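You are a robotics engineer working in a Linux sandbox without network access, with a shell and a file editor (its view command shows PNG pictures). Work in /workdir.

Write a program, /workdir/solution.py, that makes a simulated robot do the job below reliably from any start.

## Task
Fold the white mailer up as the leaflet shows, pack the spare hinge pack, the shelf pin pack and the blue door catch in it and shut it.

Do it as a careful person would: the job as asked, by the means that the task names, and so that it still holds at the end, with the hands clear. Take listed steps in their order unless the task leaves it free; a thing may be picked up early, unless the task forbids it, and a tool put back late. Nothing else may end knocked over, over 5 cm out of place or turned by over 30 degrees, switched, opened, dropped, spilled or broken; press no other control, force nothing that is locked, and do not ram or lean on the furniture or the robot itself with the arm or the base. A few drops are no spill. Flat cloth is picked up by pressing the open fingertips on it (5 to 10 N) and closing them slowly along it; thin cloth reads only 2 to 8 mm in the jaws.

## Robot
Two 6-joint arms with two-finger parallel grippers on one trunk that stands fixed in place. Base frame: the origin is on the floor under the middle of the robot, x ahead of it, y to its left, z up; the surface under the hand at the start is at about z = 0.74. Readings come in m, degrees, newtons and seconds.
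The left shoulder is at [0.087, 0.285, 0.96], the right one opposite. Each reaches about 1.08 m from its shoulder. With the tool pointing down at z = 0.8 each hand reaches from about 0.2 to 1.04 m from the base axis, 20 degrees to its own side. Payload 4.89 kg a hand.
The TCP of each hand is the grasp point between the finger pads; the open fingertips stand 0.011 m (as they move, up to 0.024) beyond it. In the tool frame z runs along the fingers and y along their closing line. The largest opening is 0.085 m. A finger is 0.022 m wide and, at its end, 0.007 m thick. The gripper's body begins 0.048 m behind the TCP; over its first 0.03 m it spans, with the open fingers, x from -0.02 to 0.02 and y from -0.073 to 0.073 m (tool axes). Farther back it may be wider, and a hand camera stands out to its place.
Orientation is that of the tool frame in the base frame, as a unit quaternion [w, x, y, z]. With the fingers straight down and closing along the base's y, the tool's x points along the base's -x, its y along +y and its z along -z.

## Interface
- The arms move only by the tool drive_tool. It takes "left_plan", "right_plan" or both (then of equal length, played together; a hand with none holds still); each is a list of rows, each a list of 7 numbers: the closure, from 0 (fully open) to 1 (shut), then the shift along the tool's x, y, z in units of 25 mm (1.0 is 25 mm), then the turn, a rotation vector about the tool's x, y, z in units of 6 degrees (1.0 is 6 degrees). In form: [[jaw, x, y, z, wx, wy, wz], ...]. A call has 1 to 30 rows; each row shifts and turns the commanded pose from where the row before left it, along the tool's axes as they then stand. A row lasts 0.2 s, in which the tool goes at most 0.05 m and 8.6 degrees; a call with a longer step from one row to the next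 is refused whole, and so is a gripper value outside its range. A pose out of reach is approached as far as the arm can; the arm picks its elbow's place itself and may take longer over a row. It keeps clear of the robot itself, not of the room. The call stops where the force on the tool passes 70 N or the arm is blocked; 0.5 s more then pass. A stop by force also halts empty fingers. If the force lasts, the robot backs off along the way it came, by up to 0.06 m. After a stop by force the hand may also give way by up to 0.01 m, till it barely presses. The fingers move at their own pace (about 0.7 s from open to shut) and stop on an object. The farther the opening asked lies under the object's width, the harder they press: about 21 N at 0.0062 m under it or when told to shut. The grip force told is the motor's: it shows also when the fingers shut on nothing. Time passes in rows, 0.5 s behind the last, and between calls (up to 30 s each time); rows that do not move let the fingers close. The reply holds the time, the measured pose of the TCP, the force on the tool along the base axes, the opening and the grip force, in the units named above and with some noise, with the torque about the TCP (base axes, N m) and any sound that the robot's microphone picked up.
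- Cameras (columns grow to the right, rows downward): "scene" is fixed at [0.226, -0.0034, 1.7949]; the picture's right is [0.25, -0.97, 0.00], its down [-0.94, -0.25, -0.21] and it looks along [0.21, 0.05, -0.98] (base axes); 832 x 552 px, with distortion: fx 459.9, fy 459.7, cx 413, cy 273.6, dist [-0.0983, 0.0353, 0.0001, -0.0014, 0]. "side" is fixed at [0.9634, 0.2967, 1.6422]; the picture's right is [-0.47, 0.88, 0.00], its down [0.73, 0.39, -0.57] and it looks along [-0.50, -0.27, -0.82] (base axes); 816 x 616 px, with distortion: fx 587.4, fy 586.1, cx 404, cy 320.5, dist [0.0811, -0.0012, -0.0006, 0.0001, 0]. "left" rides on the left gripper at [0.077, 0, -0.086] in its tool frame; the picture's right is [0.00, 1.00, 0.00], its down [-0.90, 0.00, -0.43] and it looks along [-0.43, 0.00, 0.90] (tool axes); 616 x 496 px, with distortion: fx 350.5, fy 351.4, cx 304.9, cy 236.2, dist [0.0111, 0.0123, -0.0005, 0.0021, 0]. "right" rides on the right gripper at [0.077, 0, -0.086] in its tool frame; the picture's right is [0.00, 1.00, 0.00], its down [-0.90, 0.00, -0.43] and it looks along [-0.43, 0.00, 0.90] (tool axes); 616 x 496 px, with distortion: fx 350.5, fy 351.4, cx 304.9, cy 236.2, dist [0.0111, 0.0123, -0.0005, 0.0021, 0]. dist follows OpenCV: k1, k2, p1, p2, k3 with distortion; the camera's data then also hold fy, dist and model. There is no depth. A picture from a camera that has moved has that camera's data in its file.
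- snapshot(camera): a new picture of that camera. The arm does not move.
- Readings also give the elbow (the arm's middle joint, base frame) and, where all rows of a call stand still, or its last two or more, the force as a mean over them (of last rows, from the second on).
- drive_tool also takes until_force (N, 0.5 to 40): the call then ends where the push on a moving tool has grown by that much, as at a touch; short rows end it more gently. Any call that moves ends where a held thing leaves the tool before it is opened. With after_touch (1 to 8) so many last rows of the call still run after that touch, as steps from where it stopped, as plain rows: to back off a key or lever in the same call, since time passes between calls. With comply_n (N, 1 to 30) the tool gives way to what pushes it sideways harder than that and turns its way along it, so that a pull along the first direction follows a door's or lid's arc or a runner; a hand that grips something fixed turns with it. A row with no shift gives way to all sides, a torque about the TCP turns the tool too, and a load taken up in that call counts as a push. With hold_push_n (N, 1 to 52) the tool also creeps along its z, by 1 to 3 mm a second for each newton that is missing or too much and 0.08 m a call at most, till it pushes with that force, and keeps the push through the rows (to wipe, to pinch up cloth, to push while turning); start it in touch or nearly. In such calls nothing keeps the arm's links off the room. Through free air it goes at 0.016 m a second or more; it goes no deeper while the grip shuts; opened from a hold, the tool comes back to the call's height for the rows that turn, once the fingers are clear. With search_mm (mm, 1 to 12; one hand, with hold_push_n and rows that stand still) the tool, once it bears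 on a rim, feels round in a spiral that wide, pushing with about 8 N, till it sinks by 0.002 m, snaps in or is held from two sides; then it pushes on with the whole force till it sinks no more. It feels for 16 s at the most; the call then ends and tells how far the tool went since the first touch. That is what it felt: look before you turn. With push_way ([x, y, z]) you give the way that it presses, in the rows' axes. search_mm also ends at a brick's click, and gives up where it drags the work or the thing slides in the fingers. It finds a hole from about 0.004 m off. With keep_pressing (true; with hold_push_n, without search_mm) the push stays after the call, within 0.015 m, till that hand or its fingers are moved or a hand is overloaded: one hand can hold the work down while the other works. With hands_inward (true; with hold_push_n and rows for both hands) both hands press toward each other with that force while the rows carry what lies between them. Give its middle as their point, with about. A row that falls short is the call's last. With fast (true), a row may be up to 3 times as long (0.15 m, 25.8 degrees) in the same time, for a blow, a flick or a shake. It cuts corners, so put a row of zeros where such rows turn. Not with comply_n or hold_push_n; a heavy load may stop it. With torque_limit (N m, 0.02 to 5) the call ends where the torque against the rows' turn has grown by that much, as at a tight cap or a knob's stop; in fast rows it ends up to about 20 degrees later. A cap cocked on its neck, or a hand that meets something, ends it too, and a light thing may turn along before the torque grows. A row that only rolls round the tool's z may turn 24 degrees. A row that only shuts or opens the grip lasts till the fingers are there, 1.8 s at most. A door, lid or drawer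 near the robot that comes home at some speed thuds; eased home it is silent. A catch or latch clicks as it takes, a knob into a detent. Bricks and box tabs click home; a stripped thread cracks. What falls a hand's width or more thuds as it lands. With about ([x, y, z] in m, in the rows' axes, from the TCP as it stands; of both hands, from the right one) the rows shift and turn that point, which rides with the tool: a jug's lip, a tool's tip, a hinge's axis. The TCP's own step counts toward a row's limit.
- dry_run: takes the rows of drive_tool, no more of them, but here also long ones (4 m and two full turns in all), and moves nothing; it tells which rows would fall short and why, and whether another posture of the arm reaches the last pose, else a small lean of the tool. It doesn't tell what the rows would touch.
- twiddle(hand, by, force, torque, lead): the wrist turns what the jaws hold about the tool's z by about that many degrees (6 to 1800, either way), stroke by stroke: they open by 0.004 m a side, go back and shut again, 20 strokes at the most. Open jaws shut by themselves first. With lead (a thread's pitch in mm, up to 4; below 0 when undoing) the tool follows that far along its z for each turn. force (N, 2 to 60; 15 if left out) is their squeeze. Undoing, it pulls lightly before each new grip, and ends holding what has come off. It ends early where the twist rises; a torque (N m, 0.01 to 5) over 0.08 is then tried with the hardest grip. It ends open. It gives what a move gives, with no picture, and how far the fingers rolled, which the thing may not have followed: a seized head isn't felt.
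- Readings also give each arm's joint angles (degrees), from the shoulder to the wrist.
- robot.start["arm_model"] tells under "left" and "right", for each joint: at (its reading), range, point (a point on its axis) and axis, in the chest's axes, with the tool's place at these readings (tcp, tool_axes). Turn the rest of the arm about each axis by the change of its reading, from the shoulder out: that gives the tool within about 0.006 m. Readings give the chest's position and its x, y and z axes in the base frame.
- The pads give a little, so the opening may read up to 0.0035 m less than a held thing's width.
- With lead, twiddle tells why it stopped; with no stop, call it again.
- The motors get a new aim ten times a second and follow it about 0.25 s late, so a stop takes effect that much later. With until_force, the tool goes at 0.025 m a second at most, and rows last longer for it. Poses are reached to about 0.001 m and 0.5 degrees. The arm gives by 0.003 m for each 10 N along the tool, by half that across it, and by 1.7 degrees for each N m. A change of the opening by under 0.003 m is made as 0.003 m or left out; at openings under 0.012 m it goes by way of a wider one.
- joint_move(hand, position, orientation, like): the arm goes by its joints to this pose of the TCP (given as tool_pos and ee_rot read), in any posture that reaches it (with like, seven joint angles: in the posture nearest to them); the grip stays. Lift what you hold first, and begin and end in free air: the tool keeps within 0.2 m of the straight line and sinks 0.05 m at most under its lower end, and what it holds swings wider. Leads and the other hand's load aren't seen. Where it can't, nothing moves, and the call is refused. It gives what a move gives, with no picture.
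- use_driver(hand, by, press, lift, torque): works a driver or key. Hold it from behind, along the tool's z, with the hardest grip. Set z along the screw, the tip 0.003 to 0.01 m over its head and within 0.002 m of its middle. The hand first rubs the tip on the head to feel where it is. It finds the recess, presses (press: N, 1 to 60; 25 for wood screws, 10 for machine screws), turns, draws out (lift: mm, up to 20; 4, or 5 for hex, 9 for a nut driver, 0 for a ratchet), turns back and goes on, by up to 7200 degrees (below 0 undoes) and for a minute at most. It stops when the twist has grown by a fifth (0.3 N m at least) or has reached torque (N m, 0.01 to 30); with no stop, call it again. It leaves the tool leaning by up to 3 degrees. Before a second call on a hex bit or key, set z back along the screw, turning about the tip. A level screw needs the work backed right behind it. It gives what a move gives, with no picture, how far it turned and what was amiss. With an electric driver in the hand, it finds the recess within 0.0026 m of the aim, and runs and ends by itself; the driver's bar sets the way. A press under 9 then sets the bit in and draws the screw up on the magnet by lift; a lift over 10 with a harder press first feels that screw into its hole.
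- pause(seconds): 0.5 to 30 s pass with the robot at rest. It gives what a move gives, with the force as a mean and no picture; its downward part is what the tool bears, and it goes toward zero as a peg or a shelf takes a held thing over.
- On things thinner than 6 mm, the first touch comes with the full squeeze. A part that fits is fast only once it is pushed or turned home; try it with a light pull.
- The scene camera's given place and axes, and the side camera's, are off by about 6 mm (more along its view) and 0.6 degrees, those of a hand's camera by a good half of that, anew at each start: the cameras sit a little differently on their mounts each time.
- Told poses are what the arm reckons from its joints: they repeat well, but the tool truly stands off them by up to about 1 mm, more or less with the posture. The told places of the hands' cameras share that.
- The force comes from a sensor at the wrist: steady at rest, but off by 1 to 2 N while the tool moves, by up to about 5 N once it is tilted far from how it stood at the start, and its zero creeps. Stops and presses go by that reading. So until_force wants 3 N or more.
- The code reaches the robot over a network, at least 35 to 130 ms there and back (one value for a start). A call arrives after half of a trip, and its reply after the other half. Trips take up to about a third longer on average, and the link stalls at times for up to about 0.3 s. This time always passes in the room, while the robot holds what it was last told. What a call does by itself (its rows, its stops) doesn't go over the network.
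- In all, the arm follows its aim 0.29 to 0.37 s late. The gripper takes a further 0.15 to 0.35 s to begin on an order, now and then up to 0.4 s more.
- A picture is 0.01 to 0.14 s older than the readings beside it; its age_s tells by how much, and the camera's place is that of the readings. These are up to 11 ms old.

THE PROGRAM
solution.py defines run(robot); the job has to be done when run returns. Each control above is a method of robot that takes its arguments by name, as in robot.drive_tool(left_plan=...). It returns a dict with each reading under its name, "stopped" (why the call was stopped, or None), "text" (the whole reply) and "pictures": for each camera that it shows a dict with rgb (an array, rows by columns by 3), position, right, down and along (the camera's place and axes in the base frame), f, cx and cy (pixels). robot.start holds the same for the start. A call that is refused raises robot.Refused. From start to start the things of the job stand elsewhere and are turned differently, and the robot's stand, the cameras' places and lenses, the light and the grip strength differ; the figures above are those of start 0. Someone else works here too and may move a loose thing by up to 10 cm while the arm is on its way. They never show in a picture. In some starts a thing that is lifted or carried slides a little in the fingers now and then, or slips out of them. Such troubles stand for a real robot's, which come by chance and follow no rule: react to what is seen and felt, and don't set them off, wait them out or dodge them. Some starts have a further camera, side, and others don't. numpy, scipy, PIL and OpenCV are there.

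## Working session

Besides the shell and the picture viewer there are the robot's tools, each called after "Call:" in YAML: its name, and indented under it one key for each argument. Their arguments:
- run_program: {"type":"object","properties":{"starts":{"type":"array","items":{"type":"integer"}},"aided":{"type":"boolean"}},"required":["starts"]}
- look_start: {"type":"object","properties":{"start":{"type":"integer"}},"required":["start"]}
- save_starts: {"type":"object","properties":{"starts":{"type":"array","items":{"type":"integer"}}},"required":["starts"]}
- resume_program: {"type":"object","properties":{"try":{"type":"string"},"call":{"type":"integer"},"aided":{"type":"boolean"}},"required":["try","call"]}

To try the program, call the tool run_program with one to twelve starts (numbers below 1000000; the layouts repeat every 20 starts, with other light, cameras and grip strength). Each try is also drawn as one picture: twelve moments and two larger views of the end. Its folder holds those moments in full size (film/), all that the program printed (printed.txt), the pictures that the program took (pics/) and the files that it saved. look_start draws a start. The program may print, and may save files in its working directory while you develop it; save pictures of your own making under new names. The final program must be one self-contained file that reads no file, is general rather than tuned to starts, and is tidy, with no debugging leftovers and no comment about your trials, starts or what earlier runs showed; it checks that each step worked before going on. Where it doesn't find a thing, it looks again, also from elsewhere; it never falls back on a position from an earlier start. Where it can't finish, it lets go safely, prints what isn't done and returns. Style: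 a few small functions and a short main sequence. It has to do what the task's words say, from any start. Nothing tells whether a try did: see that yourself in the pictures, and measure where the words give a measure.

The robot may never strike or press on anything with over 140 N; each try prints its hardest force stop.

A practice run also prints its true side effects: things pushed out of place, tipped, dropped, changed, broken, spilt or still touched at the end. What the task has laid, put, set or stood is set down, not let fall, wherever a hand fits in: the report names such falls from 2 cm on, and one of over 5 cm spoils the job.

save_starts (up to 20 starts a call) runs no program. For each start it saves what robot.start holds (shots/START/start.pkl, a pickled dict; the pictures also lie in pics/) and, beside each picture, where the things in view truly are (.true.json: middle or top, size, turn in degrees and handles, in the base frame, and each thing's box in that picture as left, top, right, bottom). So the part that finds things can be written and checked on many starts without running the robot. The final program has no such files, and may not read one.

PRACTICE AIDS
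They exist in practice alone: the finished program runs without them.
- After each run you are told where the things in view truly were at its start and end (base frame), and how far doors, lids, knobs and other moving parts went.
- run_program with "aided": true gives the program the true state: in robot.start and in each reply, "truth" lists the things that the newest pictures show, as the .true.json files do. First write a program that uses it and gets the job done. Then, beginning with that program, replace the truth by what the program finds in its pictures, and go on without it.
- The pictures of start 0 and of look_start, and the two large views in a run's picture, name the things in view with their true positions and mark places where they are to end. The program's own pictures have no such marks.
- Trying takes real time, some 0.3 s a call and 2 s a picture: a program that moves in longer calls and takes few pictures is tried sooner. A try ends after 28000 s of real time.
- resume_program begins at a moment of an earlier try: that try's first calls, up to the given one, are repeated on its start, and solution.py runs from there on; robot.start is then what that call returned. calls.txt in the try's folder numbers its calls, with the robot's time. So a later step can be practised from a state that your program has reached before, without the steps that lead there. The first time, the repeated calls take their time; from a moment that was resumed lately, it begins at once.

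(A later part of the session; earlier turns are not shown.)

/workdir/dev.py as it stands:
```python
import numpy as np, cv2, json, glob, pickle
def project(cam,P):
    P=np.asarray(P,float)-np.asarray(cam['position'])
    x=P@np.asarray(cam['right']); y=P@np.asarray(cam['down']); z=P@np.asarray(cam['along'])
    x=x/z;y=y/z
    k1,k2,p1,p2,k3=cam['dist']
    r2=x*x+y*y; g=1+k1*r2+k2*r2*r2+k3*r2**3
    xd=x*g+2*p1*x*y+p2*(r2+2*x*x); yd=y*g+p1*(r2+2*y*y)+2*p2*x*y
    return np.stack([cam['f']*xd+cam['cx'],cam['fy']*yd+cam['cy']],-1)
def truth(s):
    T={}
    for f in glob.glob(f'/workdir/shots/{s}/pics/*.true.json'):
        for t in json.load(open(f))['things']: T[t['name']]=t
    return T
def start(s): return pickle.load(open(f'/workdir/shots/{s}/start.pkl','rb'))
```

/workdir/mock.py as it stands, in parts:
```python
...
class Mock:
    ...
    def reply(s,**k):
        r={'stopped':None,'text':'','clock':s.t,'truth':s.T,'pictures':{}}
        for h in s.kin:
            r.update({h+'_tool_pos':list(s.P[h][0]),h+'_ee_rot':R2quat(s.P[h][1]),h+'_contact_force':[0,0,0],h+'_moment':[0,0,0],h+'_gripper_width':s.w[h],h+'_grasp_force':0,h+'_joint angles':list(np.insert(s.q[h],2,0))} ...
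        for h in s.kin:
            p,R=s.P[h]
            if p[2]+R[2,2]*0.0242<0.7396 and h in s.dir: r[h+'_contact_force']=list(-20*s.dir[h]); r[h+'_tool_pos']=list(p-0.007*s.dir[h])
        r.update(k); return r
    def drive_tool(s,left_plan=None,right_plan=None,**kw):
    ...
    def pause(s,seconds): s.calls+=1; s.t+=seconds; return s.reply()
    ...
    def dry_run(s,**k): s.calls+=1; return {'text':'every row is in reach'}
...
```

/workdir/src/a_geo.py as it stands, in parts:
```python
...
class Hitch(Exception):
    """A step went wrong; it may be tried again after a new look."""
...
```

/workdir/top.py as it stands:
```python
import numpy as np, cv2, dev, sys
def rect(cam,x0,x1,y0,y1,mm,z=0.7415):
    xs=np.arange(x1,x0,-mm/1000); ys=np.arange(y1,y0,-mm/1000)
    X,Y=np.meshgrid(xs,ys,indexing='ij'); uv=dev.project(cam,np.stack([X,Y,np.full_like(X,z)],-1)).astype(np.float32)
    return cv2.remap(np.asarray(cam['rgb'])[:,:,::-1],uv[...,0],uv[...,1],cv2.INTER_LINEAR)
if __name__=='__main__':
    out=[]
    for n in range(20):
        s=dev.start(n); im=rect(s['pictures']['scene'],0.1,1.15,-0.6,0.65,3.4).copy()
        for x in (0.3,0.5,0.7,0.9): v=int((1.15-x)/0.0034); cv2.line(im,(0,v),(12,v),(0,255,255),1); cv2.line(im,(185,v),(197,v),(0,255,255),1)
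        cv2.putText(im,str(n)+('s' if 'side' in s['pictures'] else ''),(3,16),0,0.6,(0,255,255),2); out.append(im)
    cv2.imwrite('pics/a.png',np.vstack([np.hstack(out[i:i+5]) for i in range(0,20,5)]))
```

```bash
cd /workdir && ls runs/031_start14 runs/031_start14/film; ls runs/031_start14/pics | head -5; ls runs/031_start14/pics | wc -l; python3 -c "
import dev
s=dev.start(0)
print(s.keys()); print(s['text'][:1500])
print(s['arm_model']['left'])
"
```

```text
runs/031_start14:
calls.txt
film
film.png
log.txt
pics
printed.txt
solution.py

runs/031_start14/film:
00_0s.png
01_32s.png
02_61s.png
03_101s.png
04_135s.png
05_180s.png
06_223s.png
07_282s.png
08_320s.png
09_371s.png
10_385s.png
11_406s.png
000_left.json
000_left.png
000_right.json
000_right.png
000_scene.json
74
dict_keys(['stopped', 'text', 'clock', 'left_tool_pos', 'left_ee_rot', 'left_contact_force', 'left_moment', 'left_gripper_width', 'left_grasp_force', 'left_joint angles', 'left_elbow', 'right_tool_pos', 'right_ee_rot', 'right_contact_force', 'right_moment', 'right_gripper_width', 'right_grasp_force', 'right_joint angles', 'right_elbow', 'chest position', 'chest axes', 'pictures', 'arm_model'])
clock: 0.0
left_tool_pos: [0.6753, 0.4054, 1.053]
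left_ee_rot: [0.0, -0.001, 1.0, 0.0]
left_contact_force: [0.0, 0.0, 0.0]
left_moment: [0.0, 0.0, 0.0]
left_gripper_width: 0.0853
left_grasp_force: 0.0
left_joint angles: [-11.2, 15.8, 0.0, 85.1, 100.9, 90.0, -11.2]
left_elbow: [0.1749, 0.4361, 1.3689]
right_tool_pos: [0.643, -0.2306, 1.0644]
right_ee_rot: [0.0, 0.0, 1.0, 0.0]
right_contact_force: [0.0, 0.0, 0.0]
right_moment: [0.0, 0.0, 0.0]
right_gripper_width: 0.0853
right_grasp_force: 0.1
right_joint angles: [5.4, 15.2, 0.0, 84.1, 99.3, 90.0, 5.4]
right_elbow: [0.1701, -0.4031, 1.3699]
chest position: [0.0001, 0.0001, 0.9599]
chest axes: [[1.0, 0.0, 0.0], [0.0, 1.0, 0.0], [0.0, 0.0, 1.0]]
{'at': [-11.22, 15.8, 0.0, 85.08, 100.89, 89.99, -11.16], 'range': [[-170.0, 170.0], [-95.0, 112.0], [0.0, 0.0], [2.0, 164.0], [-66.0, 273.0], [-170.0, 170.0], [-175.0, 175.0]], 'point': [[0.06, 0.42, 0.0], [0.0868, 0.2846, 0.0], [0.0868, 0.2846, 0.0], [0.1749, 0.4356, 0.4089], [0.5525, 0.5105, 0.3349], [0.5772, 0.3859, 0.3349], [0.6753, 0.4054, 0.2349]], 'axis': [[0.0, 0.0, -1.0], [-0.1945, 0.9809, 0.0], [0.0, 0.0, 0.0], [-0.1945, 0.9809, 0.0], [0.1945, -0.9809, 0.0], [0.9809, 0.1945, 0.0001], [-0.0002, 0.0002, 1.0]], 'slides': [False, False, False, False, False, False, False], 'tcp': [0.6753, 0.4054, 0.0929], 'tool_axes': [[-1.0, -0.001, -0.0002], [-0.001, 1.0, -0.0002], [0.0002, -0.0002, -1.0]]}
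```

View /workdir/start0/pics/000_scene.png

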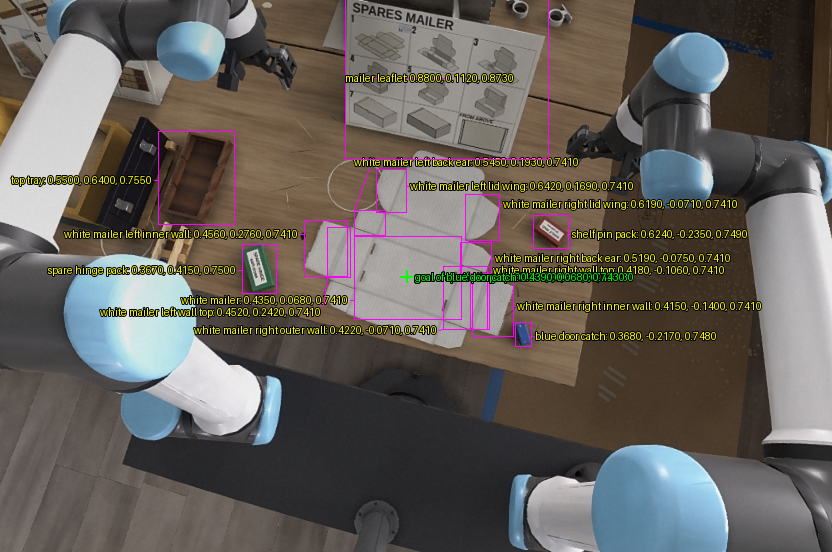

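View /workdir/runs/031_start14/film.png

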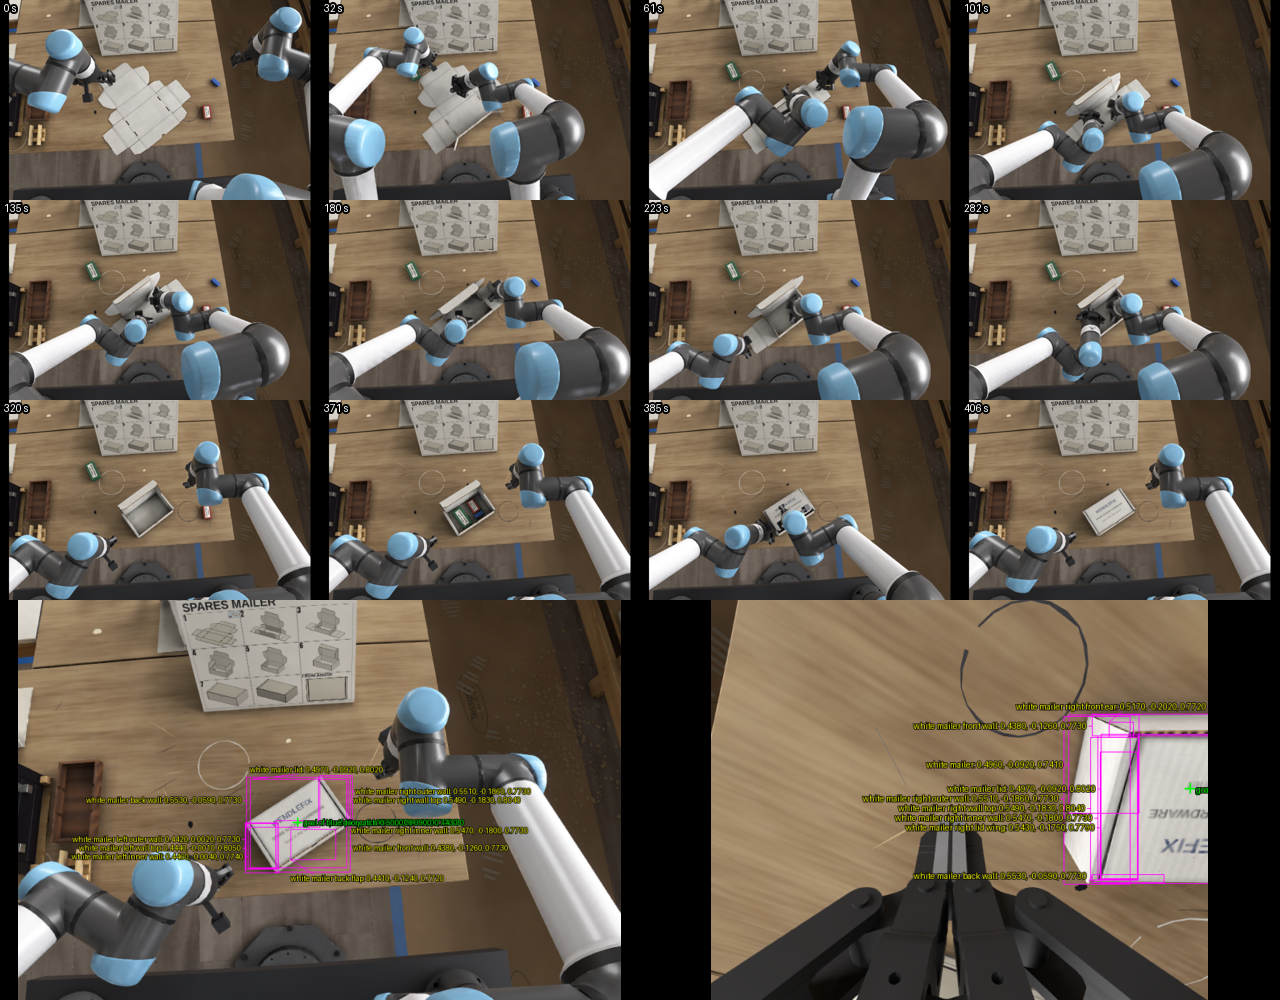

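```bash
cd /workdir && python3 top.py && python3 - <<'P'
import dev, numpy as np
XE=[283,273,436,314,422,395,229,324,368,344,371,371,385,337,320,269,229,232,297,371]
for n in range(20):
    T=dev.truth(n); o=[]
    for k in ('white mailer','spare hinge pack','shelf pin pack','blue door catch','mailer leaflet'):
        t=T.get(k) or dev.truth(n+120).get(k) or dev.truth(n+240).get(k)
        o.append('(%4.0f %4.0f %4.0f)'%(t['centre'][0]*1e3,t['centre'][1]*1e3,t['yaw']) if t else 'none')
    print(n,XE[n],*o)
P
```

```text
0 283 ( 435   68  -96) ( 367  415 -146) ( 624 -235   66) ( 368 -217   28) ( 880  112  -89)
1 273 ( 457   94  -64) ( 502  407  -25) ( 400 -303 -109) ( 524 -289   43) none
2 436 ( 585 -133  -62) ( 579  252 -123) ( 644 -480  124) ( 813 -276 -173) none
3 314 ( 528  -85    4) ( 585  320 -145) ( 525 -319 -154) ( 514 -452  -35) none
4 422 ( 574  -10 -102) ( 536  395  120) ( 540 -313 -103) ( 737 -284  -76) none
5 395 ( 547  -28 -110) ( 541  335  -58) ( 501 -416  119) ( 730 -316 -136) none
6 229 ( 339  -33  -95) ( 467  347 -148) ( 494 -353    9) ( 521 -262 -160) ( 834   -5  -90)
7 324 ( 508  157 -121) ( 462  442  163) ( 514 -295   80) ( 572 -105  -26) none
8 368 ( 555   65  -82) ( 664  339 -170) ( 472 -231  -13) ( 579 -315 -114) none
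9 344 ( 623  207  104) ( 540  516   14) ( 521  -80  129) ( 661 -134 -151) none
10 371 ( 565   81 -110) ( 568  403   83) ( 525 -249 -109) ( 622 -213    1) none
11 371 ( 507  -35 -108) ( 554  301 -160) ( 473 -409  -25) ( 556 -341  -32) none
12 385 ( 578   45  -60) ( 667  372  178) ( 554 -333   63) ( 657 -261 -146) none
13 337 ( 463  -30  -77) ( 442  337   79) ( 493 -359 -178) ( 691 -301  123) ( 934  -55  -90)
14 320 ( 484  -82  -55) ( 742  200 -158) ( 480 -384    0) ( 638 -451   40) none
15 269 ( 389 -108  -86) ( 397  307  124) ( 442 -415 -117) ( 654 -371 -141) ( 884  -55  -90)
16 229 ( 369   85  -66) ( 328  400  -53) ( 497 -331 -106) ( 303 -221   48) ( 829   46  -90)
17 232 ( 399    5 -105) ( 382  476   84) ( 322 -294  -57) ( 497 -293 -148) ( 834   95  -90)
18 297 ( 420    3  -69) ( 617  261 -176) ( 359 -256  175) ( 596 -259  136) ( 884   45  -90)
19 371 ( 555   95 -106) ( 737  363  -36) ( 774 -231  -20) ( 435 -214  -51) none
```

```bash
cd /workdir && grep -h "STOP\|^stopped\|TEXT" runs/0[23]*/log.txt | sed 's/^\[[0-9]*\].*STOP/STOP/' | sed 's/[0-9]\+/N/g' | sort | uniq -c | sort -rn | head -20; grep -h "" runs/031_start14/calls.txt | sed -n '1,6p;156,160p'; python3 -c "import scipy,numpy,cv2,sys;print(scipy.__version__,numpy.__version__,cv2.__version__,sys.version)"; python3 - <<'P'
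import sys; sys.path.insert(0,'/workdir')
import dev,numpy as np
for n in list(range(20))+[120,121,240,241]:
    s=dev.start(n); print(n,np.round(s['left_tool_pos'],2),np.round(s['right_tool_pos'],2),np.round(s['left_ee_rot'],2),s['chest position'],list(s['pictures']))
P
```

```text
     37 TEXT ['right hand out of reach, approached as far as the arm can: row N (row N: the arm would meet the other arm; short by N.N m and N.N degrees)']
     31 TEXT ['left hand out of reach, approached as far as the arm can: row N (row N: the arm would meet the other arm; short by N.N m and N.N degrees)']
     26 STOP stopped in row N (left hand): the force on the tool passed its limit a
     17 TEXT ["right hand out of reach, approached as far as the arm can: row N (row N: the arm would meet the robot's body; short by N.N m and N.N degrees)"]
     14 STOP stopped in row N (right hand): the force on the tool passed its limit 
     14 STOP stopped in row N (right hand): the force on the tool changed by as muc
      9 TEXT ['heard: click, click']
      8 STOP stopped in row N (left hand): the force on the tool passed its limit 
      7 TEXT ["left hand out of reach, approached as far as the arm can: row N (row N: the arm would meet the robot's body; short by N.N m and N.N degrees)"]
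      7 STOP stopped in row N (right hand): the held thing left the tool; the comma
      7 STOP stopped in row N (right hand): the force on the tool passed its limit
      6 STOP stopped in row N (left hand): the force on the tool changed by as much
      5 stopped in row N (left hand): the force on the tool passed its limit at N N (the readings are from after the stop); the commanded pose is now the measured one
      3 stopped in row N (right hand): the held thing left the tool; the commanded pose is now the measured one
      3 STOP stopped in row N (right hand): the held thing left the tool; the comm
      2 TEXT ['left hand out of reach, approached as far as the arm can: row N (row N: the arm would meet the other arm; short by N.N m and N.N degrees)', 'right hand out of reach, approached as far as the arm can: row N (row N: the arm would meet the other arm; short by N.N m and N.N degrees)']
      2 STOP stopped in row N (left hand): the held thing left the tool; the comman
      1 stopped in row N (left hand): the held thing left the tool; the commanded pose is now the measured one
      1 stopped in row N (left hand): the force on the tool changed by as much as was asked; the commanded pose now lies on the row's line, as far along as the tool got
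      1 TEXT ['heard: thud, thud']
1 4.4 s drive_tool
2 5.4 s drive_tool
3 6.5 s drive_tool
4 8.3 s drive_tool
5 10.9 s drive_tool
6 12.2 s drive_tool
156 331.8 s drive_tool
157 333.1 s drive_tool
158 334.7 s drive_tool
159 337.4 s drive_tool
160 337.4 s snapshot
1.16.1 2.3.5 4.12.0 3.13.15 (main, Aug  5 2026, 12:25:43) [GCC 15.3.0]
0 [0.68 0.41 1.05] [ 0.64 -0.23  1.06] [ 0. -0.  1.  0.] [0.0001, 0.0001, 0.9599] ['scene', 'right', 'left', 'side']
1 [0.58 0.28 1.02] [ 0.54 -0.15  1.06] [0. 0. 1. 0.] [0.0001, 0.0, 0.96] ['scene', 'right', 'left', 'side']
2 [0.55 0.11 1.06] [ 0.56 -0.5   1.06] [ 0. -0.  1.  0.] [-0.0, -0.0, 0.9599] ['scene', 'right', 'left', 'side']
3 [0.56 0.08 1.04] [ 0.56 -0.34  1.08] [-0.  0.  1.  0.] [-0.0, -0.0, 0.96] ['scene', 'right', 'left', 'side']
4 [0.54 0.16 0.98] [ 0.61 -0.37  0.99] [0. 0. 1. 0.] [-0.0, -0.0001, 0.9599] ['scene', 'right', 'left', 'side']
5 [0.54 0.14 1.07] [ 0.67 -0.38  1.  ] [ 0. -0.  1.  0.] [0.0001, 0.0, 0.9601] ['scene', 'right', 'left', 'side']
6 [0.54 0.14 1.03] [ 0.58 -0.32  1.04] [0. 0. 1. 0.] [0.0001, 0.0, 0.9602] ['scene', 'right', 'left', 'side']
7 [0.66 0.4  0.98] [ 0.59 -0.15  1.  ] [0. 0. 1. 0.] [0.0001, 0.0, 0.96] ['scene', 'right', 'left', 'side']
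8 [0.64 0.28 1.05] [ 0.65 -0.23  1.07] [ 0. -0.  1.  0.] [0.0, -0.0001, 0.9601] ['scene', 'right', 'left', 'side']
9 [0.58 0.41 1.05] [ 0.55 -0.11  1.03] [ 0. -0.  1.  0.] [-0.0001, 0.0001, 0.9601] ['scene', 'right', 'left', 'side']
10 [0.58 0.35 1.01] [ 0.68 -0.3   0.99] [0. 0. 1. 0.] [-0.0, 0.0, 0.9602] ['scene', 'right', 'left', 'side']
11 [0.63 0.08 0.99] [ 0.66 -0.39  0.99] [0. 0. 1. 0.] [0.0001, -0.0001, 0.96] ['scene', 'right', 'left', 'side']
12 [0.6  0.22 1.01] [ 0.56 -0.26  0.98] [0. 0. 1. 0.] [-0.0001, -0.0, 0.9599] ['scene', 'right', 'left', 'side']
13 [0.53 0.18 1.05] [ 0.61 -0.33  1.02] [0. 0. 1. 0.] [-0.0001, 0.0001, 0.9601] ['scene', 'right', 'left', 'side']
14 [0.55 0.08 1.06] [ 0.62 -0.5   1.03] [ 0. -0.  1.  0.] [0.0, 0.0001, 0.9598] ['scene', 'right', 'left', 'side']
15 [0.56 0.06 1.03] [ 0.59 -0.44  1.07] [0. 0. 1. 0.] [0.0001, 0.0, 0.96] ['scene', 'right', 'left', 'side']
16 [0.6  0.32 1.06] [ 0.65 -0.27  0.99] [0. 0. 1. 0.] [0.0002, -0.0, 0.96] ['scene', 'right', 'left', 'side']
17 [0.61 0.17 1.04] [ 0.67 -0.26  1.07] [0. 0. 1. 0.] [0.0, 0.0, 0.96] ['scene', 'right', 'left', 'side']
18 [0.55 0.12 0.99] [ 0.61 -0.36  0.98] [0. 0. 1. 0.] [0.0, 0.0001, 0.9599] ['scene', 'right', 'left', 'side']
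19 [0.55 0.25 1.04] [ 0.65 -0.24  1.05] [ 0. -0.  1.  0.] [-0.0, -0.0001, 0.9601] ['scene', 'right', 'left', 'side']
120 [0.61 0.26 1.08] [ 0.54 -0.13  1.05] [0. 0. 1. 0.] [-0.0001, 0.0001, 0.9598] ['scene', 'right', 'left', 'side']
121 [0.7 0.4 1. ] [ 0.61 -0.25  1.05] [ 0. -0.  1.  0.] [-0.0001, 0.0001, 0.96] ['scene', 'right', 'left', 'side']
240 [0.65 0.25 0.98] [ 0.54 -0.16  1.06] [-0. -0.  1. -0.] [-0.0, 0.0002, 0.9599] ['scene', 'right', 'left', 'side']
241 [0.69 0.39 1.07] [ 0.69 -0.32  1.05] [0. 0. 1. 0.] [-0.0002, -0.0001, 0.9602] ['scene', 'right', 'left', 'side']
```

```bash
cd /workdir && cat > src/c_arms.py <<'EOF'


# ---------------------------------------------------------------- arms

Pose = namedtuple('Pose', 'place axes gap')
OPEN = 85


def tool(camera, lean=0, toward=0):
    """Axes of a hand that points down, with its camera to one bearing and its body leaning toward another."""
    x = np.append(way(camera), 0)
    return rot((*way(toward + 90), 0), lean) @ np.column_stack([x, np.cross(x, UP), -UP])


def rolled(degrees, lean):
    """Axes of a hand that closes along X, leans to the front and is then rolled toward +X."""
    return rot((0, 1, 0), degrees) @ tool(-90, lean, -90)


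def finger_length(gap):
    """How far the fingertips stand beyond the TCP; they swing on links as they open."""
    return np.sqrt(57.15 ** 2 - (gap / 2 - 5) ** 2) - 32.95


def at(tip, axes, gap=0, edge=(0, 0)):
    """The pose that puts the middle between the fingertips, or a point beside it in tool x and y, here."""
    return Pose(np.asarray(tip, float) - axes @ (*edge, finger_length(gap)), axes, gap)


def turn_between(start, end):
    return Rotation.from_matrix(start.axes.T @ end.axes).as_rotvec(degrees=True)


def subdivide(start, goals, step):
    """Rows of poses for the hands through their goals, none longer than the step or than 8 degrees."""
    rows = []
    for goal in goals:
        legs = {hand: (start[hand], end.place - start[hand].place, turn_between(start[hand], end), end.gap)
                for hand, end in goal.items()}
        size = max(max(np.linalg.norm(shift) / step, np.linalg.norm(turn) / 8) for _, shift, turn, _ in legs.values())
        for t in np.linspace(0, 1, max(1, int(size + 0.999)) + 1)[1:]:
            rows.append({hand: Pose(pose.place + t * shift, pose.axes @ rot(turn, t), pose.gap + t * (gap - pose.gap))
                         for hand, (pose, shift, turn, gap) in legs.items()})
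        start = goal
    return rows


def encode(start, poses):
    return [[float(np.clip(1 - b.gap / OPEN, 0, 1)), *((b.place - a.place) @ a.axes / 25).tolist(),
             *(turn_between(a, b) / 6).tolist()] for a, b in zip([start] + poses, poses)]


class Arms:
    """Drives the hands through poses in the base frame and keeps track of what they were last told."""

    def __init__(self, robot):
        self.robot, self.reply, self.pressing = robot, robot.start, set()
        self.aim = {hand: self.pose(hand) for hand in HANDS}

    def pose(self, hand):
        w, x, y, z = self.reply[hand + '_ee_rot']
        return Pose(1000 * np.array(self.reply[hand + '_tool_pos']), Rotation.from_quat([x, y, z, w]).as_matrix(),
                    1000 * self.reply[hand + '_gripper_width'])

    def force(self, hand):
        return np.array(self.reply[hand + '_contact_force'])

    def take_measured(self, hand):
        self.aim[hand] = self.pose(hand)._replace(gap=self.aim[hand].gap)

    def move(self, paths, step=45, carrying=False, **options):
        """Play the hands' paths together. True if a touch that was asked for ended the move."""
        goals = [{hand: path[min(k, len(path) - 1)] for hand, path in paths.items()}
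                 for k in range(max(map(len, paths.values())))]
        while goals:
            rows = subdivide(self.aim, goals, step)
            plans = {hand + '_plan': encode(self.aim[hand], [row[hand] for row in rows[:30]]) for hand in paths}
            self.reply = self.robot.drive_tool(**plans, **options)
            stopped = self.reply['stopped'] or ''
            row = re.search(r'row (\d+)', stopped)
            played = int(row.group(1)) if row else min(30, len(rows))
            self.aim.update(rows[played - 1])
            for hand in paths:
                lag = np.linalg.norm(self.pose(hand).place - self.aim[hand].place)
                if stopped or lag > 4 + 0.6 * np.linalg.norm(self.force(hand)):
                    self.take_measured(hand)
            if 'was asked' in stopped:
                return True
            if stopped and (carrying or 'left the tool' not in stopped):
                raise Hitch(stopped)
            goals = rows[played - bool(stopped):]
        return False

    def press(self, hand, force):
        """Bear down with this force until the hand is lifted."""
        self.pressing.add(hand)
        self.move({hand: [self.aim[hand]] * 2}, hold_push_n=force, keep_pressing=True,
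                  push_way=(-UP @ self.aim[hand].axes).tolist())
        self.take_measured(hand)
        if self.force(hand)[2] < 0.5 * force:
            raise Hitch(f'the {hand} hand finds nothing to press on')

    def lift(self, hand):
        """End a press."""
        self.pressing.discard(hand)
        raised = self.aim[hand]._replace(place=self.aim[hand].place + 34 * UP)
        self.move({hand: [raised] * 2})
        self.take_measured(hand)

    def wait(self, seconds):
        self.reply = self.robot.pause(seconds=seconds)

    def reaches(self, hand, poses):
        text = self.robot.dry_run(**{hand + '_plan': encode(self.aim[hand], poses)})['text']
        return 'short' not in text


class Hand:
    """One hand at work in a frame on the table. Poses are written for the right hand; the left mirrors them."""

    def __init__(self, arms, frame, side):
        self.arms, self.frame, self.side, self.name = arms, frame, side, SIDE[side]
        self.axes, self.flip = frame.axes * (side, 1, 1), np.array([1, side, 1])

    def to_base(self, poses):
        return [Pose(self.frame.origin + self.axes @ place, self.axes @ axes * self.flip, gap)
                for place, axes, gap in poses]

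    def to_local(self, pose):
        return Pose((pose.place - self.frame.origin) @ self.axes, self.axes.T @ pose.axes * self.flip, pose.gap)

    def aim(self):
        return self.to_local(self.arms.aim[self.name])

    def tip(self, edge=(0, 0)):
        pose = self.to_local(self.arms.pose(self.name))
        return pose.place + pose.axes @ (*edge, finger_length(pose.gap))

    def gap(self):
        return self.arms.pose(self.name).gap

    def force(self):
        return self.arms.force(self.name) @ self.axes

    def move(self, poses, step=45, **options):
        return self.arms.move({self.name: self.to_base(poses)}, step, **options)


def way_out(pose):
    """Back along the fingers to above the walls, then out beside the mailer."""
    above = pose.place - pose.axes[:, 2] * max(0, 140 - pose.place[2]) / max(0.5, -pose.axes[2, 2])
    return [pose._replace(place=above), pose._replace(place=np.r_[max(above[0], 200), above[1:]])]


def way_in(pose):
    return way_out(pose)[::-1] + [pose]
EOF
```

```text
(no output)
```

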